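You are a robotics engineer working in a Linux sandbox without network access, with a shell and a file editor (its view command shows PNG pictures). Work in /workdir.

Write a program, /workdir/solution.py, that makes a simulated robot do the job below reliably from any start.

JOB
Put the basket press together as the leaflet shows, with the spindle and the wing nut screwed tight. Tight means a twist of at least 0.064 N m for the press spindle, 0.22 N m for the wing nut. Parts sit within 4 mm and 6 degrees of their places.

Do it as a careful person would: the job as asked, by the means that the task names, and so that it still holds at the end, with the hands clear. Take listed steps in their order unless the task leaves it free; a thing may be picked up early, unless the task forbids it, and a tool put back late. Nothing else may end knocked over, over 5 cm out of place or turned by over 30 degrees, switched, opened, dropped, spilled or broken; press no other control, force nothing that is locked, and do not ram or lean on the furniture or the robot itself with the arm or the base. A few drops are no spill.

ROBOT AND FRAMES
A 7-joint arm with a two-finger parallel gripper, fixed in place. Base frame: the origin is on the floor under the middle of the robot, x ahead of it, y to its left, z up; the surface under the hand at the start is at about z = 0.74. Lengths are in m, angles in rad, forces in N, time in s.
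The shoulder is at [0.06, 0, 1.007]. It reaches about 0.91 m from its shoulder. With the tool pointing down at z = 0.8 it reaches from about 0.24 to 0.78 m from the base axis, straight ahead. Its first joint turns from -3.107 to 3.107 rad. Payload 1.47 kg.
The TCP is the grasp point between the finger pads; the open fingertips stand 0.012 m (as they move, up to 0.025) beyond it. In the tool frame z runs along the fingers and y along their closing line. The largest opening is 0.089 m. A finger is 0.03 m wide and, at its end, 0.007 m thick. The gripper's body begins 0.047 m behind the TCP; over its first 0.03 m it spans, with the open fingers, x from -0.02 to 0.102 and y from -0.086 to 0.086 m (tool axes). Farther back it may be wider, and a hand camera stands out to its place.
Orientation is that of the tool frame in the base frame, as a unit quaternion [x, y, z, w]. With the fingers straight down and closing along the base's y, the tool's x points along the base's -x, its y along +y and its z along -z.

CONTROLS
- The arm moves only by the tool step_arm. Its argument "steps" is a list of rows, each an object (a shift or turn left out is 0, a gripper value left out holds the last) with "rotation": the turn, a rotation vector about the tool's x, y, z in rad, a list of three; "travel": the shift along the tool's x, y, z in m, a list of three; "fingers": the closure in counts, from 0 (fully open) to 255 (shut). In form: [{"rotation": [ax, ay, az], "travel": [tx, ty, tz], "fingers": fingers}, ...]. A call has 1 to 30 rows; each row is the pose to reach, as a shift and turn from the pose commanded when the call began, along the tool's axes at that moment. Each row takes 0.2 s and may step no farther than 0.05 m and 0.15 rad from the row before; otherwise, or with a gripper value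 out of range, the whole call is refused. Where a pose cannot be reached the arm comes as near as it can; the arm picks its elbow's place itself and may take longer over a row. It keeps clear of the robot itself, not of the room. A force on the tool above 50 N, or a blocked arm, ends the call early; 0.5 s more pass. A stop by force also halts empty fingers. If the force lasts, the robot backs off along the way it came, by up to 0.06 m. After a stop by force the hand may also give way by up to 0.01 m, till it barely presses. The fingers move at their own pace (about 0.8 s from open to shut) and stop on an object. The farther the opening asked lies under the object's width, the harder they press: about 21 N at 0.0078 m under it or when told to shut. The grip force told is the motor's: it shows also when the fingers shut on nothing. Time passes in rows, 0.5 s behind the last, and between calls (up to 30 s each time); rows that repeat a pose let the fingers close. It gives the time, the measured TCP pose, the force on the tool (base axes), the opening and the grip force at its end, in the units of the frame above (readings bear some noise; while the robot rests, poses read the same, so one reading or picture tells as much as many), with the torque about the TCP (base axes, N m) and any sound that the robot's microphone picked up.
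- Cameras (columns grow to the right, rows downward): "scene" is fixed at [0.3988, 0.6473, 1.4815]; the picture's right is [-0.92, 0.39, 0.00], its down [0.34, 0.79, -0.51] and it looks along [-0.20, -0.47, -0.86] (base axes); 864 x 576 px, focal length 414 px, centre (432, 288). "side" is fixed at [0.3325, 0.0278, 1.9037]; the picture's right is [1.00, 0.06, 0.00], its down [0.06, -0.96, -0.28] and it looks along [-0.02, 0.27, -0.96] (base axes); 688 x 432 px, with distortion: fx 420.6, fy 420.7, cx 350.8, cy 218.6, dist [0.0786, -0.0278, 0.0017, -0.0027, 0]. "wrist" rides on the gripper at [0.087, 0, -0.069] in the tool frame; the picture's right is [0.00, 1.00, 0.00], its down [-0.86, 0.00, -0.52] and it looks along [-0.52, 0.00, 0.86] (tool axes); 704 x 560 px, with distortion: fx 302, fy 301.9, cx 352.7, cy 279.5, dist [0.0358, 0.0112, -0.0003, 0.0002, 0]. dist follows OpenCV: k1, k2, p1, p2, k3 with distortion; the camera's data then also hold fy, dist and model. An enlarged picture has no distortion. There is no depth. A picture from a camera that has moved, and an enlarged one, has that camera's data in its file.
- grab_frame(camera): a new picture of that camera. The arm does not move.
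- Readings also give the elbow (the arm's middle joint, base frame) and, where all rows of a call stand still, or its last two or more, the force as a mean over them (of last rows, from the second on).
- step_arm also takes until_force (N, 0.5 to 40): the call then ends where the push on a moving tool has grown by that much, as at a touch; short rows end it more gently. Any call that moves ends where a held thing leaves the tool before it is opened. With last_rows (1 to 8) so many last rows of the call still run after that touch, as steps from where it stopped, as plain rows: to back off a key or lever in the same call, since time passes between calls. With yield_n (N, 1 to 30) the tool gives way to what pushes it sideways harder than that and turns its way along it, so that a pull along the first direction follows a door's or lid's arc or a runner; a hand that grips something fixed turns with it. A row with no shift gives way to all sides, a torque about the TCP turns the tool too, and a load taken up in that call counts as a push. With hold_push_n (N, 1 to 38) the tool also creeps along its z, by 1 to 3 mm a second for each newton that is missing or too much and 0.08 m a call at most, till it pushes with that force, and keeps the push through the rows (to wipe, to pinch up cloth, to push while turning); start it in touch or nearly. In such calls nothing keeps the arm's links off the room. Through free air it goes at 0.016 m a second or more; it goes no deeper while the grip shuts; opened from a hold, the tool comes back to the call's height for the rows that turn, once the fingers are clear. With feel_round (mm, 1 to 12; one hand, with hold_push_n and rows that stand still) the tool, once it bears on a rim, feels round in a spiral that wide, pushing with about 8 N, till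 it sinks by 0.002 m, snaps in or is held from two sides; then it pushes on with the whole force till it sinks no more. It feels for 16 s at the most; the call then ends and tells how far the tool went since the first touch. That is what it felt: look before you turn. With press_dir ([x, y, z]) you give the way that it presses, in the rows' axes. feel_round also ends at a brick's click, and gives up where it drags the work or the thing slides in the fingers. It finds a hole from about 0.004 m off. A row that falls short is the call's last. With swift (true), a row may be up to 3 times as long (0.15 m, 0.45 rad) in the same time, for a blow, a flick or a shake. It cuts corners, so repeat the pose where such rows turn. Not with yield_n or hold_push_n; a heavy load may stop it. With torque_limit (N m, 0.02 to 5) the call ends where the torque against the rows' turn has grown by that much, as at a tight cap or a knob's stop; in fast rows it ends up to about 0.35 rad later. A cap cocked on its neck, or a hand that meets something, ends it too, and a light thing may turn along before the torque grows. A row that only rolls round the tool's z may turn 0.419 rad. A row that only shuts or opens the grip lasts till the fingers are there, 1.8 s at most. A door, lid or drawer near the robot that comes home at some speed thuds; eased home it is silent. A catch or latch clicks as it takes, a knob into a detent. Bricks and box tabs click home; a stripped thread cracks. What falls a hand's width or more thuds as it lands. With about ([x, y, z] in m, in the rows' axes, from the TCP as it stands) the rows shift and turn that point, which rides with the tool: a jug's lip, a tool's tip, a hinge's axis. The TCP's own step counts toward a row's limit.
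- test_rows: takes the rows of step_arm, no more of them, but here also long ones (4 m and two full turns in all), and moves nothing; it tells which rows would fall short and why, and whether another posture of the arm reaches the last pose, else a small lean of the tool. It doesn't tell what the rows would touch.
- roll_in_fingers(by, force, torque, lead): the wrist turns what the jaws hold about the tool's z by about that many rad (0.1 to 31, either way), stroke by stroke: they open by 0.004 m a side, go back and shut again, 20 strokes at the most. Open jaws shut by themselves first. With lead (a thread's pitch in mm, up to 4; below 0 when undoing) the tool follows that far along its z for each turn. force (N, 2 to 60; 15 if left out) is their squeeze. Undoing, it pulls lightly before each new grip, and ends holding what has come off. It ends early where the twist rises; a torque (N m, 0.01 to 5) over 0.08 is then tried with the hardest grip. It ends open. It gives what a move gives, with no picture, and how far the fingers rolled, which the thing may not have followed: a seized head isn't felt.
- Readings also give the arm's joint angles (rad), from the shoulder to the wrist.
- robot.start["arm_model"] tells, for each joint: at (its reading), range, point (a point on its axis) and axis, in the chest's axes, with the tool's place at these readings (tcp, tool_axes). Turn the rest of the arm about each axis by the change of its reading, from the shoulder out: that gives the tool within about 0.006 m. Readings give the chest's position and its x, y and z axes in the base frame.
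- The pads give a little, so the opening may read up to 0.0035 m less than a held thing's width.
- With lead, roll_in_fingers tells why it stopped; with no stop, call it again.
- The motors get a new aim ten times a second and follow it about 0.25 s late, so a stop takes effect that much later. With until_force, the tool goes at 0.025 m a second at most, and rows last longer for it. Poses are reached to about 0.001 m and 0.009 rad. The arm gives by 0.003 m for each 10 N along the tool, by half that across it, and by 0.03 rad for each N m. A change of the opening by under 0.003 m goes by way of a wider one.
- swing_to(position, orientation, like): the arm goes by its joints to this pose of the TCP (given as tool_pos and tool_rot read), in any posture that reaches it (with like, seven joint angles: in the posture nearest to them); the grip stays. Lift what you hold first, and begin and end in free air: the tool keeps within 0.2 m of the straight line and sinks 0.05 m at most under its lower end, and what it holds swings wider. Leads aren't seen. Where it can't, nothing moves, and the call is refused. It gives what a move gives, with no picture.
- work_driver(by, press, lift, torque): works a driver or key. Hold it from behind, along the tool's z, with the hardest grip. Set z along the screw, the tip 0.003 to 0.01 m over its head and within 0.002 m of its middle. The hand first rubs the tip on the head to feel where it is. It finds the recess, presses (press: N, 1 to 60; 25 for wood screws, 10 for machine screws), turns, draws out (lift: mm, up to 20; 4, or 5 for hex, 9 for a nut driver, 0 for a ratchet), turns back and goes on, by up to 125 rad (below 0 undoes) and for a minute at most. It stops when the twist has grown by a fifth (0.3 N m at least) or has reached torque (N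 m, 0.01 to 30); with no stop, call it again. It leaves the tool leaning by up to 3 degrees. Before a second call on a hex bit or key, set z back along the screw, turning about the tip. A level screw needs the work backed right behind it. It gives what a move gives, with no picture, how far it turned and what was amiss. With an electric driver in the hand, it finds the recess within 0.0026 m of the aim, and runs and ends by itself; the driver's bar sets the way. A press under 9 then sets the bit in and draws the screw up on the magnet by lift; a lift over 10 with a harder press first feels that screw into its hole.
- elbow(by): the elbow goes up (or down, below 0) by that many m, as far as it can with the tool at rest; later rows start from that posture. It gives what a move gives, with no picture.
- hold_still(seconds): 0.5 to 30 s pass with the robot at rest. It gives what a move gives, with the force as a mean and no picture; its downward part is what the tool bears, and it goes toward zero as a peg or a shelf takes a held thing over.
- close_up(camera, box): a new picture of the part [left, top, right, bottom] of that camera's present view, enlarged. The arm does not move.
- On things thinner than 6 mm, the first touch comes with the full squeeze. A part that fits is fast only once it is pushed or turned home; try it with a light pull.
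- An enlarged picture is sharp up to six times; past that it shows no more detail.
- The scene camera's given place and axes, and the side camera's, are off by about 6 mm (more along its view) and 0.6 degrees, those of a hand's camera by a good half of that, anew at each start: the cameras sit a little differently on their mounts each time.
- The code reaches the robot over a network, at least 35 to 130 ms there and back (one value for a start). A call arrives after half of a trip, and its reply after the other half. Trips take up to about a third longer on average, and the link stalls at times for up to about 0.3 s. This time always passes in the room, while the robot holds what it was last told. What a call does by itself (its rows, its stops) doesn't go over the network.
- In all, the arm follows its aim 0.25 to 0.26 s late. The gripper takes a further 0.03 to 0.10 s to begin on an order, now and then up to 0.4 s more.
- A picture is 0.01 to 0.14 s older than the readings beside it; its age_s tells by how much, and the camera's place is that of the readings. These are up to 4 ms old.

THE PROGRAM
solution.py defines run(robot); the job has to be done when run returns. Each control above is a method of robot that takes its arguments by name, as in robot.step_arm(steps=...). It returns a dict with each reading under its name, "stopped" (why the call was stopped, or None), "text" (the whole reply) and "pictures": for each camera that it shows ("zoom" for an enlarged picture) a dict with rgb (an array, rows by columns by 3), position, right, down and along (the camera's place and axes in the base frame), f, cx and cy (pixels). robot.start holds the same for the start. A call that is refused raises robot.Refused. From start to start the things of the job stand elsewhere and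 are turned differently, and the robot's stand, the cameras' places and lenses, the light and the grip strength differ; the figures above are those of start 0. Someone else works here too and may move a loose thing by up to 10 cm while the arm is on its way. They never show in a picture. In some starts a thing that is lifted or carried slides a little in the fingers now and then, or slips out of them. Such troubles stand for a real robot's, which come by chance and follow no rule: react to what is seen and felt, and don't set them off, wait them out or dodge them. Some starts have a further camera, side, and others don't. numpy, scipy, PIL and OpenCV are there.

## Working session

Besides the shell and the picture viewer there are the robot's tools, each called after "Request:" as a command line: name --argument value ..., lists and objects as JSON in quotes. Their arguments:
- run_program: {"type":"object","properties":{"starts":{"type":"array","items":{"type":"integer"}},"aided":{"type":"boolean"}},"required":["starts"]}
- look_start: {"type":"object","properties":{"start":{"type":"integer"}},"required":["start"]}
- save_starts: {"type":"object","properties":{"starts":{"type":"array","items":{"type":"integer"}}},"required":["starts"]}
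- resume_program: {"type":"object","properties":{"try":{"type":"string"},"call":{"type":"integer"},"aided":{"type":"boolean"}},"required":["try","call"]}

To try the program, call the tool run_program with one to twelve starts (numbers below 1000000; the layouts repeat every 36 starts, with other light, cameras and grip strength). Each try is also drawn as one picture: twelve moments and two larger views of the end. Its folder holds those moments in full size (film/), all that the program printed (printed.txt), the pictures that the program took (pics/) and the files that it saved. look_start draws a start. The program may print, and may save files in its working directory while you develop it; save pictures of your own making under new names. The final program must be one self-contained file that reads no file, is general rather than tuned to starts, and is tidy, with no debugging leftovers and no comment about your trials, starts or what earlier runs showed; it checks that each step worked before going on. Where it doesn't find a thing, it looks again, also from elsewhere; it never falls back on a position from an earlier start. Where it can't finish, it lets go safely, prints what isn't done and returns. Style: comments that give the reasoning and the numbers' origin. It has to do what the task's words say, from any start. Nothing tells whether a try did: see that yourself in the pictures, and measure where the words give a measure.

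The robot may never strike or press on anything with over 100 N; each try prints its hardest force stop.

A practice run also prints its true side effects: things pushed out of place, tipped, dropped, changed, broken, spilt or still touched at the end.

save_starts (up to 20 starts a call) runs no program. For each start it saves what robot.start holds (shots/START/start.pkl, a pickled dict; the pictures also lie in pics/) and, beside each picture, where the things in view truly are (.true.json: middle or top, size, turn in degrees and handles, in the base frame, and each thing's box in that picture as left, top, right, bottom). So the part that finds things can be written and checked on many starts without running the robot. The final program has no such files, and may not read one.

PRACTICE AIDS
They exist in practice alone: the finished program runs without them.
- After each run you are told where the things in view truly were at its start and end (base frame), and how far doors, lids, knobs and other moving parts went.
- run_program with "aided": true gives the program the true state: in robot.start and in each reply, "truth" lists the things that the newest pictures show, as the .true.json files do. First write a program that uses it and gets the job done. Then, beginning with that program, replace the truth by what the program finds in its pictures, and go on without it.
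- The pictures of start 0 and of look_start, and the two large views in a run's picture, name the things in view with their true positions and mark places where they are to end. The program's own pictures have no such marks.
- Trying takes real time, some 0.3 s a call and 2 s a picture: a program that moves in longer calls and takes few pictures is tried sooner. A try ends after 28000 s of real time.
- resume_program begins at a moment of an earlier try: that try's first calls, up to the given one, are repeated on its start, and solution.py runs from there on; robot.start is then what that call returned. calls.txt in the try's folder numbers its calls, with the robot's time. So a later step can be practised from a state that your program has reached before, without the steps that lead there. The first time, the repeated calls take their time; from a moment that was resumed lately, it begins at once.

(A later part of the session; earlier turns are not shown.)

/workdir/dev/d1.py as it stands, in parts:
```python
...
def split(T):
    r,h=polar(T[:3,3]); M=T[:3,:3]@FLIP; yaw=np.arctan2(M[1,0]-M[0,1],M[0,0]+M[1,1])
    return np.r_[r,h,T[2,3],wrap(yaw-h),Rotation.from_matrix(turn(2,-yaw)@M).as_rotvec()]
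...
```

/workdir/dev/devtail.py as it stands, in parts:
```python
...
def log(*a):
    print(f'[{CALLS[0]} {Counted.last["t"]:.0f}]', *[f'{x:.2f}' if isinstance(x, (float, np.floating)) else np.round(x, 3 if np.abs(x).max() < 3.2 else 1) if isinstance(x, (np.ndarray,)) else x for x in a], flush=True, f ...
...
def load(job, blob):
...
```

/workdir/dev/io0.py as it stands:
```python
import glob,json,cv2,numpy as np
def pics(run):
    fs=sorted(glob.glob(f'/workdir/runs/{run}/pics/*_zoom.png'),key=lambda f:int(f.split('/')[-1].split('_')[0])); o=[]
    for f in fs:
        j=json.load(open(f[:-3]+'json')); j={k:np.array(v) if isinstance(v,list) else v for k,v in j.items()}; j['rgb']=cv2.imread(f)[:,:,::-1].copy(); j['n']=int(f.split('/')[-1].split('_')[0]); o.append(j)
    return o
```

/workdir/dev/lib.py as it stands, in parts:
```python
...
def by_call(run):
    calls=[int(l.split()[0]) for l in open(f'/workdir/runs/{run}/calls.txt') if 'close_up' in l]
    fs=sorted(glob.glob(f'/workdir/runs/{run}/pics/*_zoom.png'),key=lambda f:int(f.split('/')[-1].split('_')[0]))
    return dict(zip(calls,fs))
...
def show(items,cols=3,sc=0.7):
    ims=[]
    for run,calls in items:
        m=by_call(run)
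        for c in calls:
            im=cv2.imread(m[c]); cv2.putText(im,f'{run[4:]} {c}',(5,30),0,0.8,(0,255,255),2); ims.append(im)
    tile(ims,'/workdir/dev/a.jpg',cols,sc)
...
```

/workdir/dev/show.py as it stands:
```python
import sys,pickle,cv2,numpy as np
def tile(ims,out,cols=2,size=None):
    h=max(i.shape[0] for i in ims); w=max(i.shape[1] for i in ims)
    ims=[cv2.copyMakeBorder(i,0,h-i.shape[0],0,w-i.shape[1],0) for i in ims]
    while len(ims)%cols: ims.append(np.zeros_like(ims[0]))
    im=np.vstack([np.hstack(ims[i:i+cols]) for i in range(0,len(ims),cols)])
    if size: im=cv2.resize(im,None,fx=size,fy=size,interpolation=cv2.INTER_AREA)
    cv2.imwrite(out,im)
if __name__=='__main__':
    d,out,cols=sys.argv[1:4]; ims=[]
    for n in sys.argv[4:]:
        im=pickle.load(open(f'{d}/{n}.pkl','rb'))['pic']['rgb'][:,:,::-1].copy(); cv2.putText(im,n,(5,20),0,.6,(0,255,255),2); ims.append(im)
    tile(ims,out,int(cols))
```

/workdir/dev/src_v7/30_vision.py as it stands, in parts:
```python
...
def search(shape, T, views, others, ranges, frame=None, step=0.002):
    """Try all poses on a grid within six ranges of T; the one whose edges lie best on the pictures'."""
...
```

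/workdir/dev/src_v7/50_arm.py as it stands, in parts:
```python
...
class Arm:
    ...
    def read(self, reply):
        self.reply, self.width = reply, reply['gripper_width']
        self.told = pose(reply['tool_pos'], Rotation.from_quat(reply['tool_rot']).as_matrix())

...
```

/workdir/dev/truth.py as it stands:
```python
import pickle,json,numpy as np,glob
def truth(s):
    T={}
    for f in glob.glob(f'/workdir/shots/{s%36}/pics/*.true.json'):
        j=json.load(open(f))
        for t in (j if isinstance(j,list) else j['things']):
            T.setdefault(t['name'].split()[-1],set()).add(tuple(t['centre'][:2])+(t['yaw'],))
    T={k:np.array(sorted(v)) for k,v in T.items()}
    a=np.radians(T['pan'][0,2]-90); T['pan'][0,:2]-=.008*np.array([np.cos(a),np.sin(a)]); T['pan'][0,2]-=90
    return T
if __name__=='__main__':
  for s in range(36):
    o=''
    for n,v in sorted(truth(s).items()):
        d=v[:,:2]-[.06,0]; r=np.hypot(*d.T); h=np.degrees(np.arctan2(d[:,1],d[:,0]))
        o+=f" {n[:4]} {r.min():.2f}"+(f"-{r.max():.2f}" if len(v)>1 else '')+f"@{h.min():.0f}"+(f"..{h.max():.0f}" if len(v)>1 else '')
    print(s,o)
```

Request:
run_program --starts '[180,181,182,183,184,185,186,187,188,189,190,191]'

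```text
start 180: the program ran to its end; ended at 1110 s after 616 calls; force stops 0; side effects: none; picture: runs/036_start180/film.png
truly, at the start (base frame, m): press pan middle [0.359, 0.45, 0.773], turned -49.0 degrees; oak stave middle [-0.043, 0.647, 0.801], turned -43.0 degrees; oak stave middle [-0.009, 0.616, 0.801], turned -43.0 degrees; oak stave middle [0.025, 0.585, 0.801], turned -43.0 degrees; oak stave middle [0.059, 0.554, 0.801], turned -43.0 degrees; oak stave middle [0.093, 0.523, 0.801], turned -43.0 degrees; oak stave middle [0.127, 0.492, 0.801], turned -43.0 degrees; oak stave middle [0.001, 0.695, 0.801], turned -43.0 degrees; oak stave middle [0.034, 0.663, 0.801], turned -43.0 degrees; oak stave middle [0.068, 0.632, 0.801], turned -43.0 degrees; oak stave middle [0.102, 0.601, 0.801], turned -43.0 degrees; oak stave middle [0.136, 0.57, 0.801], turned -43.0 degrees; oak stave middle [0.17, 0.539, 0.801], turned -43.0 degrees; press hoop middle [0.166, 0.76, 0.747], turned 144.0 degrees; drain disc middle [0.775, 0.199, 0.752], turned -164.0 degrees; press follower middle [0.613, 0.318, 0.777], turned 129.0 degrees
truly, at the end (base frame, m): press pan middle [0.359, 0.45, 0.773], turned -49.0 degrees; oak stave middle [0.377, 0.394, 0.84], turned -169.0 degrees; oak stave middle [0.306, 0.475, 0.84], turned -109.0 degrees; oak stave middle [0.324, 0.502, 0.84], turned -139.0 degrees; oak stave middle [0.353, 0.516, 0.84], turned -169.0 degrees; oak stave middle [0.385, 0.514, 0.84], turned 161.0 degrees; oak stave middle [0.411, 0.496, 0.84], turned -49.0 degrees; oak stave middle [0.319, 0.414, 0.84], turned -49.0 degrees; oak stave middle [0.345, 0.397, 0.84], turned 161.0 degrees; oak stave middle [0.304, 0.443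, 0.84], turned -79.0 degrees; oak stave middle [0.405, 0.409, 0.84], turned -139.0 degrees; oak stave middle [0.424, 0.435, 0.84], turned -109.0 degrees; oak stave middle [0.426, 0.467, 0.84], turned -79.0 degrees; press hoop middle [0.365, 0.455, 0.886], turned 131.0 degrees; drain disc middle [0.365, 0.455, 0.797], turned -118.0 degrees; press follower middle [0.365, 0.456, 0.846], turned -131.0 degrees
the drain disc: the fingers missed the drain disc
the drain disc: the drain disc has moved
the spindle: stopped in row 15: the held thing left the tool
The press is put together.

start 181: the program ran to its end; ended at 67 s after 41 calls; force stops 0; side effects: none; picture: runs/036_start181/film.png
truly, at the start (base frame, m): press pan middle [0.515, -0.298, 0.773], turned -80.0 degrees; oak stave middle [0.354, 0.106, 0.801], turned -95.0 degrees; oak stave middle [0.349, 0.06, 0.801], turned -95.0 degrees; oak stave middle [0.345, 0.014, 0.801], turned -95.0 degrees; oak stave middle [0.341, -0.032, 0.801], turned -95.0 degrees; oak stave middle [0.337, -0.077, 0.801], turned -95.0 degrees; oak stave middle [0.332, -0.123, 0.801], turned -95.0 degrees; oak stave middle [0.417, 0.1, 0.801], turned -95.0 degrees; oak stave middle [0.413, 0.054, 0.801], turned -95.0 degrees; oak stave middle [0.409, 0.008, 0.801], turned -95.0 degrees; oak stave middle [0.405, -0.038, 0.801], turned -95.0 degrees; oak stave middle [0.4, -0.083, 0.801], turned -95.0 degrees; oak stave middle [0.396, -0.129, 0.801], turned -95.0 degrees; press hoop middle [0.615, -0.053, 0.747], turned 168.0 degrees; drain disc middle [0.546, -0.684, 0.752], turned -83.0 degrees; press follower middle [0.545, -0.536, 0.777], turned -17.0 degrees
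truly, at the end (base frame, m): press pan middle [0.515, -0.298, 0.773], turned -80.0 degrees; oak stave middle [0.354, 0.106, 0.801], turned -95.0 degrees; oak stave middle [0.349, 0.06, 0.801], turned -95.0 degrees; oak stave middle [0.345, 0.014, 0.801], turned -95.0 degrees; oak stave middle [0.341, -0.032, 0.801], turned -95.0 degrees; oak stave middle [0.337, -0.077, 0.801], turned -95.0 degrees; oak stave middle [0.332, -0.123, 0.801], turned -95.0 degrees; oak stave middle [0.417, 0.1, 0.801], turned -95.0 degrees; oak stave middle [0.413, 0.054, 0.801], turned -95.0 degrees; oak stave middle [0.409, 0.008, 0.801], turned -95.0 degrees; oak stave middle [0.405, -0.038, 0.801], turned -95.0 degrees; oak stave middle [0.4, -0.083, 0.801], turned -95.0 degrees; oak stave middle [0.396, -0.129, 0.801], turned -95.0 degrees; press hoop middle [0.615, -0.053, 0.747], turned 168.0 degrees; drain disc middle [0.542, -0.755, 0.752], turned -81.0 degrees; press follower middle [0.545, -0.536, 0.777], turned -17.0 degrees
the drain disc: the fingers missed the drain disc
the drain disc: the drain disc has moved
Stopped: the drain disc stands where the hand can't take it. Not done: the drain disc, stave 1, stave 2, stave 3, stave 4, stave 5, stave 6, stave 7, stave 8, stave 9, stave 10, stave 11, stave 12, the hoop, the follower, the spindle, tightening the spindle, the lower block, the upper block, the washer, the wing nut, tightening the wing nut, the last look.

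start 182: the program ran to its end; ended at 1054 s after 572 calls; force stops 0; side effects: none; picture: runs/036_start182/film.png
truly, at the start (base frame, m): press pan middle [0.61, 0.283, 0.773], turned 138.0 degrees; oak stave middle [0.184, 0.384, 0.801], turned -53.0 degrees; oak stave middle [0.211, 0.347, 0.801], turned -53.0 degrees; oak stave middle [0.239, 0.31, 0.801], turned -53.0 degrees; oak stave middle [0.266, 0.273, 0.801], turned -53.0 degrees; oak stave middle [0.293, 0.236, 0.801], turned -53.0 degrees; oak stave middle [0.321, 0.2, 0.801], turned -53.0 degrees; oak stave middle [0.235, 0.422, 0.801], turned -53.0 degrees; oak stave middle [0.262, 0.385, 0.801], turned -53.0 degrees; oak stave middle [0.29, 0.348, 0.801], turned -53.0 degrees; oak stave middle [0.317, 0.312, 0.801], turned -53.0 degrees; oak stave middle [0.345, 0.275, 0.801], turned -53.0 degrees; oak stave middle [0.372, 0.238, 0.801], turned -53.0 degrees; press hoop middle [0.436, 0.538, 0.747], turned 150.0 degrees; drain disc middle [0.71, -0.086, 0.752], turned -137.0 degrees; press follower middle [0.779, 0.094, 0.777], turned -26.0 degrees
truly, at the end (base frame, m): press pan middle [0.61, 0.283, 0.773], turned 138.0 degrees; oak stave middle [0.559, 0.319, 0.84], turned -132.0 degrees; oak stave middle [0.651, 0.235, 0.84], turned -133.0 degrees; oak stave middle [0.618, 0.338, 0.84], turned 167.0 degrees; oak stave middle [0.666, 0.263, 0.84], turned -102.0 degrees; oak stave middle [0.647, 0.323, 0.84], turned 138.0 degrees; oak stave middle [0.664, 0.296, 0.84], turned -72.0 degrees; oak stave middle [0.546, 0.258, 0.84], turned -72.0 degrees; oak stave middle [0.563, 0.232, 0.84], turned 138.0 degrees; oak stave middle [0.545, 0.29, 0.84], turned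 -102.0 degrees; oak stave middle [0.592, 0.217, 0.84], turned 168.0 degrees; oak stave middle [0.624, 0.218, 0.84], turned -162.0 degrees; oak stave middle [0.586, 0.336, 0.84], turned 18.0 degrees; press hoop middle [0.605, 0.277, 0.886], turned 137.0 degrees; drain disc middle [0.605, 0.276, 0.797], turned -89.0 degrees; press follower middle [0.605, 0.277, 0.846], turned 5.0 degrees
The press is put together.

start 183: the program ran to its end; ended at 1050 s after 585 calls; force stops 0; side effects: none; picture: runs/036_start183/film.png
truly, at the start (base frame, m): press pan middle [0.607, 0.378, 0.773], turned 132.0 degrees; oak stave middle [0.162, 0.34, 0.801], turned -36.0 degrees; oak stave middle [0.199, 0.313, 0.801], turned -36.0 degrees; oak stave middle [0.237, 0.286, 0.801], turned -36.0 degrees; oak stave middle [0.274, 0.259, 0.801], turned -36.0 degrees; oak stave middle [0.311, 0.232, 0.801], turned -36.0 degrees; oak stave middle [0.348, 0.205, 0.801], turned -36.0 degrees; oak stave middle [0.2, 0.392, 0.801], turned -36.0 degrees; oak stave middle [0.237, 0.365, 0.801], turned -36.0 degrees; oak stave middle [0.274, 0.338, 0.801], turned -36.0 degrees; oak stave middle [0.311, 0.311, 0.801], turned -36.0 degrees; oak stave middle [0.349, 0.284, 0.801], turned -36.0 degrees; oak stave middle [0.386, 0.257, 0.801], turned -36.0 degrees; press hoop middle [0.358, 0.526, 0.747], turned -78.0 degrees; drain disc middle [0.891, 0.045, 0.752], turned 141.0 degrees; press follower middle [0.739, 0.175, 0.777], turned -53.0 degrees
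truly, at the end (base frame, m): press pan middle [0.587, 0.365, 0.773], turned 133.0 degrees; oak stave middle [0.623, 0.315, 0.84], turned -137.0 degrees; oak stave middle [0.64, 0.342, 0.84], turned -107.0 degrees; oak stave middle [0.642, 0.374, 0.84], turned -77.0 degrees; oak stave middle [0.627, 0.402, 0.84], turned -47.0 degrees; oak stave middle [0.6, 0.419, 0.84], turned -17.0 degrees; oak stave middle [0.568, 0.421, 0.84], turned 12.0 degrees; oak stave middle [0.536, 0.318, 0.84], turned 133.0 degrees; oak stave middle [0.563, 0.3, 0.84], turned 163.0 degrees; oak stave middle [0.595, 0.299, 0.84], turned -167.0 degrees; oak stave middle [0.539, 0.406, 0.84], turned 43.0 degrees; oak stave middle [0.522, 0.378, 0.84], turned 73.0 degrees; oak stave middle [0.521, 0.346, 0.84], turned 103.0 degrees; press hoop middle [0.58, 0.36, 0.886], turned 133.0 degrees; drain disc middle [0.581, 0.36, 0.797], turned 167.0 degrees; press follower middle [0.581, 0.36, 0.846], turned 4.0 degrees
The press is put together.

start 184: the program ran to its end; ended at 1017 s after 563 calls; force stops 0; side effects: none; picture: runs/036_start184/film.png
truly, at the start (base frame, m): press pan middle [0.561, 0.265, 0.773], turned -38.0 degrees; oak stave middle [0.094, 0.425, 0.801], turned -42.0 degrees; oak stave middle [0.128, 0.395, 0.801], turned -42.0 degrees; oak stave middle [0.163, 0.364, 0.801], turned -42.0 degrees; oak stave middle [0.197, 0.334, 0.801], turned -42.0 degrees; oak stave middle [0.232, 0.303, 0.801], turned -42.0 degrees; oak stave middle [0.266, 0.272, 0.801], turned -42.0 degrees; oak stave middle [0.137, 0.473, 0.801], turned -42.0 degrees; oak stave middle [0.171, 0.443, 0.801], turned -42.0 degrees; oak stave middle [0.205,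 0.412, 0.801], turned -42.0 degrees; oak stave middle [0.24, 0.381, 0.801], turned -42.0 degrees; oak stave middle [0.274, 0.351, 0.801], turned -42.0 degrees; oak stave middle [0.308, 0.32, 0.801], turned -42.0 degrees; press hoop middle [0.461, 0.512, 0.747], turned 65.0 degrees; drain disc middle [0.92, -0.019, 0.752], turned -87.0 degrees; press follower middle [0.746, 0.138, 0.777], turned -123.0 degrees
truly, at the end (base frame, m): press pan middle [0.561, 0.265, 0.773], turned -38.0 degrees; oak stave middle [0.557, 0.21, 0.84], turned 172.0 degrees; oak stave middle [0.615, 0.234, 0.84], turned -128.0 degrees; oak stave middle [0.574, 0.333, 0.84], turned 172.0 degrees; oak stave middle [0.627, 0.263, 0.84], turned -98.0 degrees; oak stave middle [0.604, 0.321, 0.84], turned 143.0 degrees; oak stave middle [0.623, 0.295, 0.84], turned -68.0 degrees; oak stave middle [0.508, 0.248, 0.84], turned -68.0 degrees; oak stave middle [0.528, 0.223, 0.84], turned 142.0 degrees; oak stave middle [0.505, 0.28, 0.84], turned -98.0 degrees; oak stave middle [0.517, 0.31, 0.84], turned -128.0 degrees; oak stave middle [0.589, 0.214, 0.84], turned -158.0 degrees; oak stave middle [0.542, 0.329, 0.84], turned 22.0 degrees; press hoop middle [0.566, 0.271, 0.886], turned -38.0 degrees; drain disc middle [0.566, 0.272, 0.797], turned -65.0 degrees; press follower middle [0.567, 0.272, 0.846], turned -85.0 degrees
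The press is put together.

start 185: the program ran to its end; ended at 1037 s after 580 calls; force stops 0; side effects: none; picture: runs/036_start185/film.png
truly, at the start (base frame, m): press pan middle [0.521, 0.263, 0.773], turned -37.0 degrees; oak stave middle [0.108, 0.421, 0.801], turned -51.0 degrees; oak stave middle [0.137, 0.385, 0.801], turned -51.0 degrees; oak stave middle [0.166, 0.349, 0.801], turned -51.0 degrees; oak stave middle [0.195, 0.313, 0.801], turned -51.0 degrees; oak stave middle [0.223, 0.277, 0.801], turned -51.0 degrees; oak stave middle [0.252, 0.241, 0.801], turned -51.0 degrees; oak stave middle [0.158, 0.461, 0.801], turned -51.0 degrees; oak stave middle [0.187, 0.425, 0.801], turned -51.0 degrees; oak stave middle [0.216, 0.389, 0.801], turned -51.0 degrees; oak stave middle [0.245, 0.353, 0.801], turned -51.0 degrees; oak stave middle [0.273, 0.317, 0.801], turned -51.0 degrees; oak stave middle [0.302, 0.281, 0.801], turned -51.0 degrees; press hoop middle [0.375, 0.473, 0.747], turned -107.0 degrees; drain disc middle [0.873, -0.05, 0.752], turned -163.0 degrees; press follower middle [0.788, 0.069, 0.777], turned -131.0 degrees
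truly, at the end (base frame, m): press pan middle [0.521, 0.263, 0.773], turned -37.0 degrees; oak stave middle [0.464, 0.277, 0.84], turned -97.0 degrees; oak stave middle [0.55, 0.212, 0.84], turned -157.0 degrees; oak stave middle [0.533, 0.331, 0.84], turned 173.0 degrees; oak stave middle [0.588, 0.262, 0.84], turned -97.0 degrees; oak stave middle [0.563, 0.319, 0.84], turned 143.0 degrees; oak stave middle [0.583, 0.294, 0.84], turned -67.0 degrees; oak stave middle [0.469, 0.246, 0.84], turned -67.0 degrees; oak stave middle [0.488, 0.22, 0.84], turned 143.0 degrees; oak stave middle [0.518, 0.208, 0.84], turned 173.0 degrees; oak stave middle [0.477, 0.307, 0.84], turned -127.0 degrees; oak stave middle [0.502, 0.326, 0.84], turned -157.0 degrees; oak stave middle [0.575, 0.232, 0.84], turned -127.0 degrees; press hoop middle [0.527, 0.269, 0.886], turned 143.0 degrees; drain disc middle [0.525, 0.27, 0.797], turned -125.0 degrees; press follower middle [0.527, 0.269, 0.846], turned -109.0 degrees
The press is put together.

start 186: the program ran to its end; ended at 1044 s after 576 calls; force stops 0; side effects: none; picture: runs/036_start186/film.png
truly, at the start (base frame, m): press pan middle [0.523, 0.279, 0.773], turned -48.0 degrees; oak stave middle [0.104, 0.423, 0.801], turned -51.0 degrees; oak stave middle [0.133, 0.387, 0.801], turned -51.0 degrees; oak stave middle [0.161, 0.352, 0.801], turned -51.0 degrees; oak stave middle [0.19, 0.316, 0.801], turned -51.0 degrees; oak stave middle [0.219, 0.28, 0.801], turned -51.0 degrees; oak stave middle [0.248, 0.244, 0.801], turned -51.0 degrees; oak stave middle [0.154, 0.463, 0.801], turned -51.0 degrees; oak stave middle [0.183, 0.428, 0.801], turned -51.0 degrees; oak stave middle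 [0.211, 0.392, 0.801], turned -51.0 degrees; oak stave middle [0.24, 0.356, 0.801], turned -51.0 degrees; oak stave middle [0.269, 0.32, 0.801], turned -51.0 degrees; oak stave middle [0.298, 0.284, 0.801], turned -51.0 degrees; press hoop middle [0.48, 0.544, 0.747], turned -153.0 degrees; drain disc middle [0.888, 0.007, 0.752], turned -102.0 degrees; press follower middle [0.758, 0.153, 0.777], turned -34.0 degrees
truly, at the end (base frame, m): press pan middle [0.523, 0.279, 0.773], turned -48.0 degrees; oak stave middle [0.51, 0.226, 0.84], turned 162.0 degrees; oak stave middle [0.487, 0.331, 0.84], turned -138.0 degrees; oak stave middle [0.588, 0.266, 0.84], turned -108.0 degrees; oak stave middle [0.548, 0.344, 0.84], turned 162.0 degrees; oak stave middle [0.59, 0.297, 0.84], turned -79.0 degrees; oak stave middle [0.576, 0.326, 0.84], turned 132.0 degrees; oak stave middle [0.483, 0.244, 0.84], turned 132.0 degrees; oak stave middle [0.469, 0.272, 0.84], turned -78.0 degrees; oak stave middle [0.47, 0.304, 0.84], turned -108.0 degrees; oak stave middle [0.542, 0.224, 0.84], turned -168.0 degrees; oak stave middle [0.571, 0.239, 0.84], turned -138.0 degrees; oak stave middle [0.516, 0.346, 0.84], turned -168.0 degrees; press hoop middle [0.53, 0.285, 0.886], turned 132.0 degrees; drain disc middle [0.53, 0.285, 0.797], turned -47.0 degrees; press follower middle [0.529, 0.285, 0.846], turned 38.0 degrees
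The press is put together.

start 187: the program ran to its end; ended at 1138 s after 645 calls; force stops 0; side effects: none; picture: runs/036_start187/film.png
truly, at the start (base frame, m): press pan middle [0.574, 0.195, 0.773], turned -44.0 degrees; oak stave middle [0.164, 0.363, 0.801], turned -50.0 degrees; oak stave middle [0.194, 0.327, 0.801], turned -50.0 degrees; oak stave middle [0.223, 0.292, 0.801], turned -50.0 degrees; oak stave middle [0.253, 0.257, 0.801], turned -50.0 degrees; oak stave middle [0.282, 0.221, 0.801], turned -50.0 degrees; oak stave middle [0.312, 0.186, 0.801], turned -50.0 degrees; oak stave middle [0.213, 0.404, 0.801], turned -50.0 degrees; oak stave middle [0.243, 0.368, 0.801], turned -50.0 degrees; oak stave middle [0.272, 0.333, 0.801], turned -50.0 degrees; oak stave middle [0.302, 0.298, 0.801], turned -50.0 degrees; oak stave middle [0.331, 0.262, 0.801], turned -50.0 degrees; oak stave middle [0.361, 0.227, 0.801], turned -50.0 degrees; press hoop middle [0.408, 0.46, 0.747], turned -168.0 degrees; drain disc middle [0.877, 0.018, 0.752], turned 57.0 degrees; press follower middle [0.769, 0.119, 0.777], turned -38.0 degrees
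truly, at the end (base frame, m): press pan middle [0.574, 0.195, 0.773], turned -44.0 degrees; oak stave middle [0.596, 0.141, 0.84], turned -164.0 degrees; oak stave middle [0.623, 0.158, 0.84], turned -135.0 degrees; oak stave middle [0.64, 0.186, 0.84], turned -104.0 degrees; oak stave middle [0.622, 0.245, 0.84], turned 136.0 degrees; oak stave middle [0.594, 0.261, 0.84], turned 166.0 degrees; oak stave middle [0.639, 0.217, 0.84], turned 106.0 degrees; oak stave middle [0.52, 0.184, 0.84], turned -75.0 degrees; oak stave middle [0.536, 0.156, 0.84], turned 136.0 degrees; oak stave middle [0.519, 0.216, 0.84], turned -104.0 degrees; oak stave middle [0.564, 0.141, 0.84], turned 166.0 degrees; oak stave middle [0.535, 0.244, 0.84], turned 46.0 degrees; oak stave middle [0.562, 0.26, 0.84], turned 16.0 degrees; press hoop middle [0.579, 0.201, 0.886], turned 136.0 degrees; drain disc middle [0.579, 0.201, 0.797], turned 72.0 degrees; press follower middle [0.58, 0.2, 0.846], turned 5.0 degrees
stave 2: stopped in row 12: the held thing left the tool
the hoop: the fingers missed the hoop
the hoop: the hoop has moved
the follower: stopped in row 11: the held thing left the tool
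The press is put together.

start 188: the program ran to its end; ended at 419 s after 219 calls; force stops 0; side effects: none; picture: runs/036_start188/film.png
truly, at the start (base frame, m): press pan middle [0.555, 0.014, 0.773], turned -94.0 degrees; oak stave middle [0.436, 0.411, 0.801], turned -102.0 degrees; oak stave middle [0.426, 0.366, 0.801], turned -102.0 degrees; oak stave middle [0.416, 0.321, 0.801], turned -102.0 degrees; oak stave middle [0.406, 0.276, 0.801], turned -102.0 degrees; oak stave middle [0.397, 0.231, 0.801], turned -102.0 degrees; oak stave middle [0.387, 0.186, 0.801], turned -102.0 degrees; oak stave middle [0.498, 0.397, 0.801], turned -102.0 degrees; oak stave middle [0.489, 0.353, 0.801], turned -102.0 degrees; oak stave middle [0.479, 0.308, 0.801], turned -102.0 degrees; oak stave middle [0.469, 0.263, 0.801], turned -102.0 degrees; oak stave middle [0.459, 0.218, 0.801], turned -102.0 degrees; oak stave middle [0.449, 0.173, 0.801], turned -102.0 degrees; press hoop middle [0.658, 0.3, 0.747], turned 67.0 degrees; drain disc middle [0.663, -0.426, 0.752], turned 168.0 degrees; press follower middle [0.6, -0.178, 0.777], turned -110.0 degrees
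truly, at the end (base frame, m): press pan middle [0.555, 0.014, 0.773], turned -94.0 degrees; oak stave middle [0.436, 0.411, 0.801], turned -102.0 degrees; oak stave middle [0.535, 0.069, 0.84], turned -153.0 degrees; oak stave middle [0.567, 0.075, 0.84], turned 177.0 degrees; oak stave middle [0.597, 0.065, 0.84], turned 146.0 degrees; oak stave middle [0.619, 0.041, 0.84], turned 116.0 degrees; oak stave middle [0.625, 0.009, 0.84], turned -94.0 degrees; oak stave middle [0.498, 0.397, 0.801], turned -102.0 degrees; oak stave middle [0.488, 0.352, 0.801], turned -102.0 degrees; oak stave middle [0.538, 0.022, 0.843], turned 166.0 degrees; oak stave middle [0.559, -0.049, 0.84], turned 177.0 degrees; oak stave middle [0.591, -0.043, 0.84], turned -153.0 degrees; oak stave middle [0.615, -0.021, 0.84], turned -124.0 degrees; press hoop middle [0.658, 0.3, 0.747], turned 67.0 degrees; drain disc middle [0.564, 0.013, 0.797], turned -120.0 degrees; press follower middle [0.6, -0.178, 0.777], turned -110.0 degrees
stave 9: stopped in row 19: the held thing left the tool
Stopped: the stave is nowhere to be seen. Not done: stave 9, stave 10, stave 11, stave 12, the hoop, the follower, the spindle, tightening the spindle, the lower block, the upper block, the washer, the wing nut, tightening the wing nut, the last look.

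start 189: the program ran to its end; ended at 1026 s after 571 calls; force stops 0; side effects: none; picture: runs/036_start189/film.png
truly, at the start (base frame, m): press pan middle [0.598, 0.193, 0.773], turned -47.0 degrees; oak stave middle [0.225, 0.403, 0.801], turned -63.0 degrees; oak stave middle [0.246, 0.361, 0.801], turned -63.0 degrees; oak stave middle [0.266, 0.32, 0.801], turned -63.0 degrees; oak stave middle [0.287, 0.279, 0.801], turned -63.0 degrees; oak stave middle [0.308, 0.238, 0.801], turned -63.0 degrees; oak stave middle [0.328, 0.197, 0.801], turned -63.0 degrees; oak stave middle [0.282, 0.431, 0.801], turned -63.0 degrees; oak stave middle [0.303, 0.39, 0.801], turned -63.0 degrees; oak stave middle [0.324, 0.349, 0.801], turned -63.0 degrees; oak stave middle [0.344, 0.308, 0.801], turned -63.0 degrees; oak stave middle [0.365, 0.267, 0.801], turned -63.0 degrees; oak stave middle [0.385, 0.226, 0.801], turned -63.0 degrees; press hoop middle [0.521, 0.468, 0.747], turned 134.0 degrees; drain disc middle [0.928, 0.032, 0.752], turned -58.0 degrees; press follower middle [0.763, -0.01, 0.777], turned -59.0 degrees
truly, at the end (base frame, m): press pan middle [0.598, 0.193, 0.773], turned -47.0 degrees; oak stave middle [0.586, 0.139, 0.84], turned 163.0 degrees; oak stave middle [0.618, 0.138, 0.84], turned -167.0 degrees; oak stave middle [0.622, 0.258, 0.84], turned 163.0 degrees; oak stave middle [0.663, 0.181, 0.84], turned -107.0 degrees; oak stave middle [0.649, 0.241, 0.84], turned 133.0 degrees; oak stave middle [0.664, 0.212, 0.84], turned -77.0 degrees; oak stave middle [0.544, 0.184, 0.84], turned -76.0 degrees; oak stave middle [0.559, 0.156, 0.84], turned 133.0 degrees; oak stave middle [0.545, 0.216, 0.84],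 turned -106.0 degrees; oak stave middle [0.561, 0.244, 0.84], turned -136.0 degrees; oak stave middle [0.59, 0.259, 0.84], turned -167.0 degrees; oak stave middle [0.647, 0.153, 0.84], turned -137.0 degrees; press hoop middle [0.605, 0.199, 0.886], turned -47.0 degrees; drain disc middle [0.605, 0.199, 0.797], turned -30.0 degrees; press follower middle [0.603, 0.198, 0.846], turned -46.0 degrees
The press is put together.

start 190: the program ran to its end; ended at 1069 s after 603 calls; force stops 0; side effects: none; picture: runs/036_start190/film.png
truly, at the start (base frame, m): press pan middle [0.366, 0.445, 0.773], turned -45.0 degrees; oak stave middle [-0.016, 0.684, 0.801], turned -61.0 degrees; oak stave middle [0.006, 0.644, 0.801], turned -61.0 degrees; oak stave middle [0.028, 0.604, 0.801], turned -61.0 degrees; oak stave middle [0.05, 0.563, 0.801], turned -61.0 degrees; oak stave middle [0.073, 0.523, 0.801], turned -61.0 degrees; oak stave middle [0.095, 0.483, 0.801], turned -61.0 degrees; oak stave middle [0.04, 0.715, 0.801], turned -61.0 degrees; oak stave middle [0.062, 0.675, 0.801], turned -61.0 degrees; oak stave middle [0.084, 0.634, 0.801], turned -61.0 degrees; oak stave middle [0.106, 0.594, 0.801], turned -61.0 degrees; oak stave middle [0.129, 0.554, 0.801], turned -61.0 degrees; oak stave middle [0.151, 0.514, 0.801], turned -61.0 degrees; press hoop middle [0.279, 0.689, 0.747], turned -23.0 degrees; drain disc middle [0.652, 0.257, 0.752], turned 51.0 degrees; press follower middle [0.554, 0.362, 0.777], turned -38.0 degrees
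truly, at the end (base frame, m): press pan middle [0.366, 0.445, 0.773], turned -45.0 degrees; oak stave middle [0.356, 0.39, 0.84], turned 165.0 degrees; oak stave middle [0.388, 0.39, 0.84], turned -165.0 degrees; oak stave middle [0.416, 0.407, 0.84], turned -135.0 degrees; oak stave middle [0.432, 0.434, 0.84], turned -105.0 degrees; oak stave middle [0.432, 0.466, 0.84], turned -75.0 degrees; oak stave middle [0.416, 0.494, 0.84], turned -45.0 degrees; oak stave middle [0.328, 0.406, 0.84], turned -45.0 degrees; oak stave middle [0.313, 0.434, 0.84], turned -75.0 degrees; oak stave middle [0.313, 0.466, 0.84], turned -105.0 degrees; oak stave middle [0.329, 0.495, 0.84], turned -135.0 degrees; oak stave middle [0.356, 0.51, 0.84], turned -165.0 degrees; oak stave middle [0.388, 0.51, 0.84], turned 165.0 degrees; press hoop middle [0.372, 0.45, 0.886], turned 136.0 degrees; drain disc middle [0.372, 0.451, 0.797], turned 80.0 degrees; press follower middle [0.372, 0.451, 0.846], turned -23.0 degrees
The press is put together.

start 191: the program ran to its end; ended at 1066 s after 576 calls; force stops 0; side effects: none; picture: runs/036_start191/film.png
truly, at the start (base frame, m): press pan middle [0.506, 0.299, 0.773], turned -40.0 degrees; oak stave middle [0.049, 0.46, 0.801], turned -39.0 degrees; oak stave middle [0.085, 0.431, 0.801], turned -39.0 degrees; oak stave middle [0.12, 0.402, 0.801], turned -39.0 degrees; oak stave middle [0.156, 0.373, 0.801], turned -39.0 degrees; oak stave middle [0.192, 0.344, 0.801], turned -39.0 degrees; oak stave middle [0.227, 0.315, 0.801], turned -39.0 degrees; oak stave middle [0.09, 0.51, 0.801], turned -39.0 degrees; oak stave middle [0.125, 0.481, 0.801], turned -39.0 degrees; oak stave middle [0.161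, 0.451, 0.801], turned -39.0 degrees; oak stave middle [0.196, 0.422, 0.801], turned -39.0 degrees; oak stave middle [0.232, 0.393, 0.801], turned -39.0 degrees; oak stave middle [0.268, 0.364, 0.801], turned -39.0 degrees; press hoop middle [0.321, 0.575, 0.747], turned 177.0 degrees; drain disc middle [0.807, 0.092, 0.752], turned 45.0 degrees; press follower middle [0.692, 0.212, 0.777], turned -42.0 degrees
truly, at the end (base frame, m): press pan middle [0.506, 0.299, 0.773], turned -40.0 degrees; oak stave middle [0.501, 0.245, 0.84], turned 171.0 degrees; oak stave middle [0.533, 0.248, 0.84], turned -160.0 degrees; oak stave middle [0.522, 0.366, 0.84], turned 170.0 degrees; oak stave middle [0.572, 0.295, 0.84], turned -100.0 degrees; oak stave middle [0.551, 0.353, 0.84], turned 140.0 degrees; oak stave middle [0.57, 0.327, 0.84], turned -70.0 degrees; oak stave middle [0.453, 0.284, 0.84], turned -69.0 degrees; oak stave middle [0.472, 0.258, 0.84], turned 140.0 degrees; oak stave middle [0.45, 0.316, 0.84], turned -100.0 degrees; oak stave middle [0.464, 0.345, 0.84], turned -130.0 degrees; oak stave middle [0.49, 0.364, 0.84], turned -160.0 degrees; oak stave middle [0.559, 0.266, 0.84], turned -130.0 degrees; press hoop middle [0.511, 0.307, 0.886], turned 140.0 degrees; drain disc middle [0.511, 0.306, 0.797], turned 80.0 degrees; press follower middle [0.512, 0.306, 0.846], turned 8.0 degrees
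the lower block: stopped in row 4: the force on the tool changed by as much as was asked
the lower block: the block has moved
The press is put together.
```

```bash
cd /workdir; cut -c1-200 runs/036_start181/log.txt; echo; awk '/step stave 9/{f=1} f' runs/036_start188/log.txt | cut -c1-200 | head -50; cd dev; python3 -c "
from lib import *
a=list(by_call('036_start181'))[-4:]; b=list(by_call('036_start188')); print(a,b[-16:])"
```

```text
[18 37] == step the pan q [ 1.2 -0.6 -1.6  1.9 -0.8  1.   0.5]
[18 37] == step fetching far parts q [ 1.2 -0.6 -1.6  1.9 -0.8  1.   0.5]
[18 37] == step the drain disc q [ 1.2 -0.6 -1.6  1.9 -0.8  1.   0.5]
[18 37] take drain disc [ 0.545 -0.685  0.74 ] pick [ 0.832 -0.956  0.774  0.171  0.    -0.628  0.   ] place [ 0.543 -0.571  0.819 -0.046  0.    -0.628  0.   ] pan
[21 44] track drain disc 0.88 [0.229 0.426] 0.00
[26 51] gripped 16.00 [-0.193  0.587  0.545] [0.1, 0.4, -0.4] 0.00
[27 53] MISHAP the drain disc the fingers missed the drain disc 46.20 [ 0.54  -0.679  0.774] [-0.8, -0.1, -0.7]
[27 53] == mishap q [ 1.8 -1.5 -2.2  0.8 -1.2  0.6  0.2]
[31 56] == step the drain disc q [ 2.  -1.2 -2.7  0.9 -0.4  0.5 -0.1]
[31 56] take drain disc [ 0.546 -0.685  0.74 ] pick [ 0.832 -0.956  0.774  0.17  -0.    -0.628 -0.   ] place [ 0.543 -0.571  0.819 -0.046  0.    -0.628  0.   ] pan
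[34 58] track drain disc 0.08 [ 2.4 -8.1] 0.00
[36 61] found drain disc [ 0.542 -0.756  0.74 ] 0.00 0.02
[36 61] MISHAP the drain disc the drain disc has moved 46.20 [ 0.439 -0.535  1.138] [0.6, -0.1, -0.5]
[36 61] == mishap q [ 1.7 -0.3 -2.5  1.5 -0.2  0.9  0.1]
[39 63] == step the drain disc q [ 1.7 -0.3 -2.5  1.4 -0.2  1.   0.1]

[177 308] == step stave 9 q [ 0.2  0.  -0.1  2.   0.   1.  -0.3]
[177 308] take stave [0.478 0.307 0.746] pick [ 0.516  0.629  0.819  0.728  0.     0.    -0.   ] place [ 0.466 -0.078  0.858 -0.507  0.     0.     0.   ] pan
[180 312] track rack 0.73 [-0.155 -0.332] -0.00
[185 320] gripped 12.00 [ 0.134  0.74  -0.34 ] [0.1, 0.0, 0.3] 21.90
[186 322] way 0.85 0.94 0.94 0.97 1.00 1.00 1.00
[187 327] !! step_arm ['heard: thud', 'stopped in row 19: the held thing left the tool; the commanded pose is now the measured one']
[187 327] MISHAP stave 9 stopped in row 19: the held thing left the tool 0.00 [ 0.524 -0.037  1.003] [-0.2, 0.2, -0.3]
[187 327] == mishap q [ 0.1 -0.  -0.2  2.  -0.   1.2  0.5]
[190 328] == step stave 9 q [ 0.1 -0.1 -0.2  1.9 -0.   1.3  0.5]
[191 328] track pan 0.64 [ 0.123 -0.084] -0.00
[191 328] measure stave 0.34 [ 0.2 -0.3 20.4] [ 2.8  6.5 -0.1]
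[191 328] NOT SEATED
[193 332] track pan 0.60 [-0.257  0.152] 0.00
[193 332] measure stave 0.10 [ 0.325 -0.     2.089] [-0.211 -0.232 -0.088]
[193 332] NOT SEATED
[195 336] track pan 0.63 [ 0.577 -0.031] 0.00
[195 336] measure stave 0.17 [ 0.4 -0.5 17.6] [ 0.038 -0.665  0.101]
[195 336] NOT SEATED
[199 341] ends 7 1 5.48 4.57
[199 341] ends 12 2 -1.91 -2.83
[199 341] ends 12 2 -0.93 -0.30
[199 341] ends 12 1 0.63 0.56
[209 365] aslant 0.11 0.84 0.28 -0.02 [0.535 0.033 0.737] [-5.4  3.7  0. ] 1.48
[209 365] aslant 0.11 0.63 0.48 -0.02 [0.539 0.017 0.752] [-2.785  0.769 -0.   ] 0.13
[209 365] aslant 0.11 0.60 0.43 -0.02 [0.54  0.016 0.75 ] [-0.897  0.431  0.   ] 0.26
[209 365] ends 7 2 1.03 -0.56
[209 365] aslant 0.01 0.22 0.00 -0.01 [0.531 0.011 0.74 ] [0. 0. 0.] 1.72
[209 365] ends 7 2 2.72 2.21
[209 365] aslant 0.01 0.21 0.00 -0.02 [0.534 0.002 0.752] [0. 0. 0.] 1.72
[209 365] ends 12 2 6.83 -7.73
[209 365] aslant 0.02 0.27 0.49 -0.02 [0.514 0.04  0.735] [ 3.1 -7.   0. ] 2.74
[209 365] ends 12 2 4.63 3.02
[209 365] aslant 0.02 0.25 0.33 0.00 [0.54  0.003 0.808] [ 1.346  2.71  -0.   ] 1.47
[209 365] ends 12 2 3.84 0.00
[209 365] aslant 0.02 0.25 0.20 -0.02 [ 0.606 -0.176  0.764] [-10.  -31.2  -0. ] 2.98
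[213 384] aslant 0.11 0.83 0.38 -0.02 [0.513 0.024 0.733] [  9.3 -16.5   0. ] 2.58
[213 384] aslant 0.11 0.81 0.41 -0.02 [0.513 0.008 0.759] [ 17.7 -16.2   0. ] 2.54
[213 384] aslant 0.11 0.76 0.26 -0.01 [0.519 0.04  0.788] [  0.4 -25.8  -0. ] 2.49
[213 384] ends 7 2 0.81 0.00
[213 384] aslant 0.01 0.31 0.30 -0.01 [0.493 0.05  0.782] [-6.5  1.   0. ] 2.61
[213 384] ends 7 2 6.06 0.42
[213 384] aslant 0.01 0.31 0.16 -0.02 [0.499 0.043 0.776] [39.7 18.4  0. ] 2.98
[213 384] ends 7 2 -0.97 3.19
[213 384] aslant 0.01 0.30 0.11 -0.02 [0.499 0.043 0.757] [-18.1 -23.3  -0. ] -0.54
[213 384] ends 12 2 4.10 -2.49
[213 384] aslant 0.02 0.51 0.44 -0.02 [0.536 0.032 0.764] [-8.  33.2 -0. ] 2.46
[213 384] ends 12 2 -0.99 0.00
[213 384] aslant 0.02 0.50 0.12 -0.02 [0.524 0.045 0.766] [19.2  8.9  0. ] -0.50
[213 384] ends 12 2 7.75 3.91
[213 384] aslant 0.02 0.48 0.20 -0.02 [0.54  0.018 0.782] [-16.6  28.6   0. ] 2.66
[29, 34, 36, 38] [180, 189, 191, 193, 195, 197, 199, 201, 203, 205, 207, 209, 211, 213, 215, 217]
```

```bash
cd /workdir/dev; python3 -c "
from lib import *
show([('036_start181',[21,34,36]),('036_start188',[189,193,195,197,207,209])],3,0.62)"
```

```text
(no output)
```

View /workdir/dev/a.jpg

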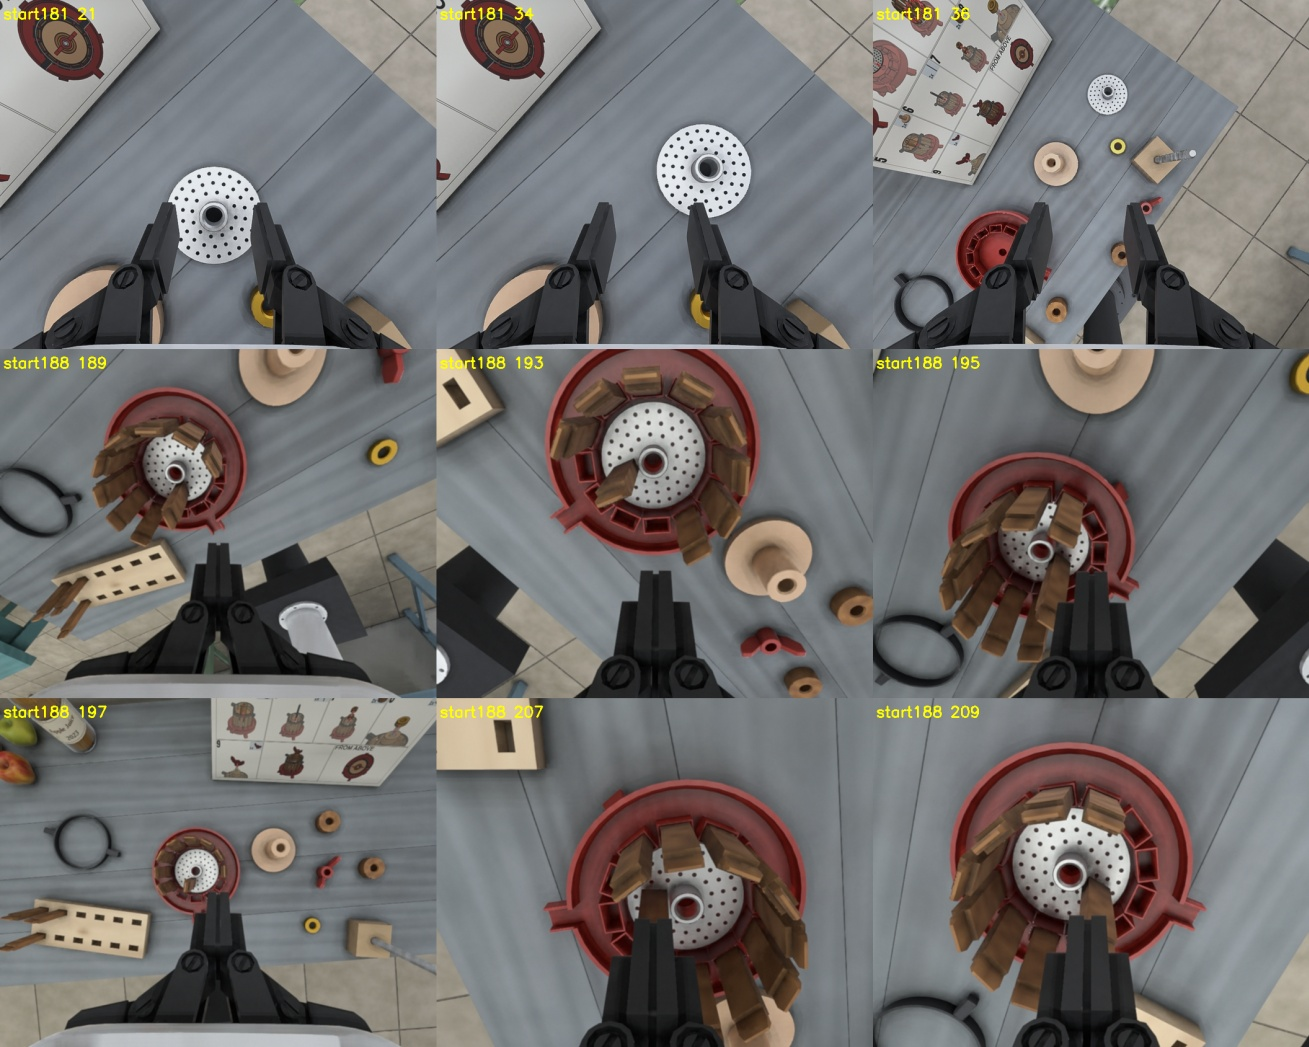

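```bash
cd /workdir; cat > dev/t40.py <<'E'
import glob,re,numpy as np
for d in sorted(glob.glob('/workdir/runs/0*_start*/log.txt')):
    L=open(d).read().split('\n'); last={}; slip=-99
    for i,l in enumerate(L):
        m=re.search(r'\] take (.*?) \[(.*?)\]',l)
        if m: last=(m[1],np.array(m[2].split(),float))
        if 'left the' in l or 'DROP' in l or 'NOT SEATED' in l: slip=i
        m=re.search(r'\] found (.*?) \[(.*?)\]',l)
        if m and last and i-slip>25 and m[1] in (last[0],'rack','stand'):
            a,b=last[1],np.array(m[2].split(),float); r=lambda p:np.hypot(p[0]-.06,p[1])
            print(d.split('/')[3],m[1],a[:2],b[:2],'move %.3f  r %.3f -> %.3f'%(np.hypot(*(a-b)[:2]),r(a),r(b)))
E
python3 dev/t40.py; grep -h "take drain disc" runs/0{2,3}*/log.txt | awk '{gsub(/[\[\]]/," "); print $10}' | sort -n | uniq -c | awk '{printf "%s:%s ",$2,$1}'; python3 - <<'E'
import pickle,glob
f=sorted(glob.glob('/workdir/shots/*/start.pkl'))[0]
s=pickle.load(open(f,'rb')); 
import pprint; pprint.pprint(s['arm_model'])
E
```

```text
018_start1 follower [ 0.544 -0.537] [ 0.564 -0.618] move 0.083  r 0.723 -> 0.797
018_start10 drain disc [0.652 0.258] [0.7   0.176] move 0.095  r 0.646 -> 0.664
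018_start29 drain disc [ 0.591 -0.2  ] [ 0.585 -0.259] move 0.059  r 0.567 -> 0.585
020_start49 washer [ 0.308 -0.522] [ 0.354 -0.455] move 0.081  r 0.578 -> 0.542
020_start50 follower [0.707 0.153] [0.763 0.079] move 0.093  r 0.665 -> 0.707
020_start51 drain disc [0.807 0.026] [ 0.747 -0.001] move 0.066  r 0.747 -> 0.687
021_start44 drain disc [ 0.662 -0.426] [ 0.633 -0.489] move 0.069  r 0.737 -> 0.753
021_start57 follower [0.596 0.351] [0.633 0.432] move 0.089  r 0.641 -> 0.718
021_start66 block [0.688 0.054] [0.699 0.13 ] move 0.077  r 0.630 -> 0.652
021_start95 drain disc [ 0.655 -0.353] [ 0.563 -0.361] move 0.092  r 0.692 -> 0.619
022_start23 drain disc [ 0.656 -0.354] [ 0.558 -0.337] move 0.099  r 0.693 -> 0.601
023_start12 stand [0.326 0.645] [ 0.764 -0.112] move 0.875  r 0.698 -> 0.713
023_start23 spindle [0.601 0.141] [0.603 0.139] move 0.003  r 0.559 -> 0.561
024_start31 spindle [0.745 0.19 ] [0.748 0.189] move 0.003  r 0.711 -> 0.713
024_start31 spindle [0.748 0.189] [0.744 0.19 ] move 0.004  r 0.713 -> 0.710
024_start31 spindle [0.744 0.19 ] [0.748 0.19 ] move 0.004  r 0.710 -> 0.714
024_start31 spindle [0.748 0.19 ] [0.748 0.19 ] move 0.000  r 0.714 -> 0.714
026_start125 washer [0.81  0.236] [0.84  0.164] move 0.078  r 0.786 -> 0.797
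035_start141 spindle [0.72  0.262] [0.086 0.765] move 0.809  r 0.710 -> 0.765
035_start157 block [ 0.383 -0.507] [ 0.42  -0.551] move 0.057  r 0.601 -> 0.658
036_start180 drain disc [0.776 0.198] [0.682 0.184] move 0.095  r 0.743 -> 0.649
036_start181 drain disc [ 0.546 -0.685] [ 0.542 -0.756] move 0.071  r 0.840 -> 0.897
036_start187 stave [0.283 0.221] [0.314 0.232] move 0.033  r 0.314 -> 0.344
036_start187 hoop [0.408 0.46 ] [0.443 0.395] move 0.074  r 0.577 -> 0.550
036_start191 block [0.368 0.141] [0.415 0.088] move 0.071  r 0.339 -> 0.366
0.565:2 0.566:1 0.602:1 0.619:1 0.634:1 0.635:1 0.645:1 0.649:1 0.655:2 0.656:1 0.687:1 0.692:3 0.693:2 0.729:2 0.736:2 0.737:3 0.738:2 0.74:1 0.741:2 0.746:3 0.749:1 0.75:7 0.751:1 0.761:5 0.762:1 0.764:1 0.766:1 0.77:1 0.771:2 0.781:2 0.794:2 0.796:1 0.798:1 0.799:1 0.805:1 0.806:1 0.808:1 0.809:1 0.81:3 0.811:3 0.82:1 0.821:2 0.825:2 0.826:1 0.832:2 0.841:1 0.842:1 0.851:1 0.858:1 0.859:1 0.86:1 0.861:1 {'at': [0.96133, -0.43703, -0.28972, 2.07869, -0.12182, 1.48458, -2.43386],
 'axis': [[0.0, 0.0, 1.0],
          [-0.8199, 0.5725, 0.0],
          [-0.2423, -0.3471, 0.906],
          [-0.6375, 0.7609, 0.121],
          [0.7569, 0.6479, -0.0862],
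          [-0.6503, 0.7597, -0.0001],
          [0.0, -0.0001, -1.0]],
 'point': [[0.06, 0.0, 0.0],
           [0.06, 0.0, 0.0],
           [-0.011, -0.1017, 0.2655],
           [0.0274, -0.0729, 0.2868],
           [0.2978, 0.1461, 0.3339],
           [0.2978, 0.1461, 0.3339],
           [0.3555, 0.1956, 0.2369]],
 'range': [[-3.05433, 3.05433],
           [-2.02458, 2.05949],
           [-3.05433, 3.05433],
           [-0.05236, 3.15905],
           [-3.05433, 3.05433],
           [-1.65806, 3.10669],
           [-3.05433, 3.05433]],
 'slides': [False, False, False, False, False, False, False],
 'tcp': [0.3555, 0.1956, 0.0871],
 'tool_axes': [[-1.0, -0.0002, 0.0],
               [-0.0002, 1.0, -0.0001],
               [0.0, -0.0001, -1.0]]}
```

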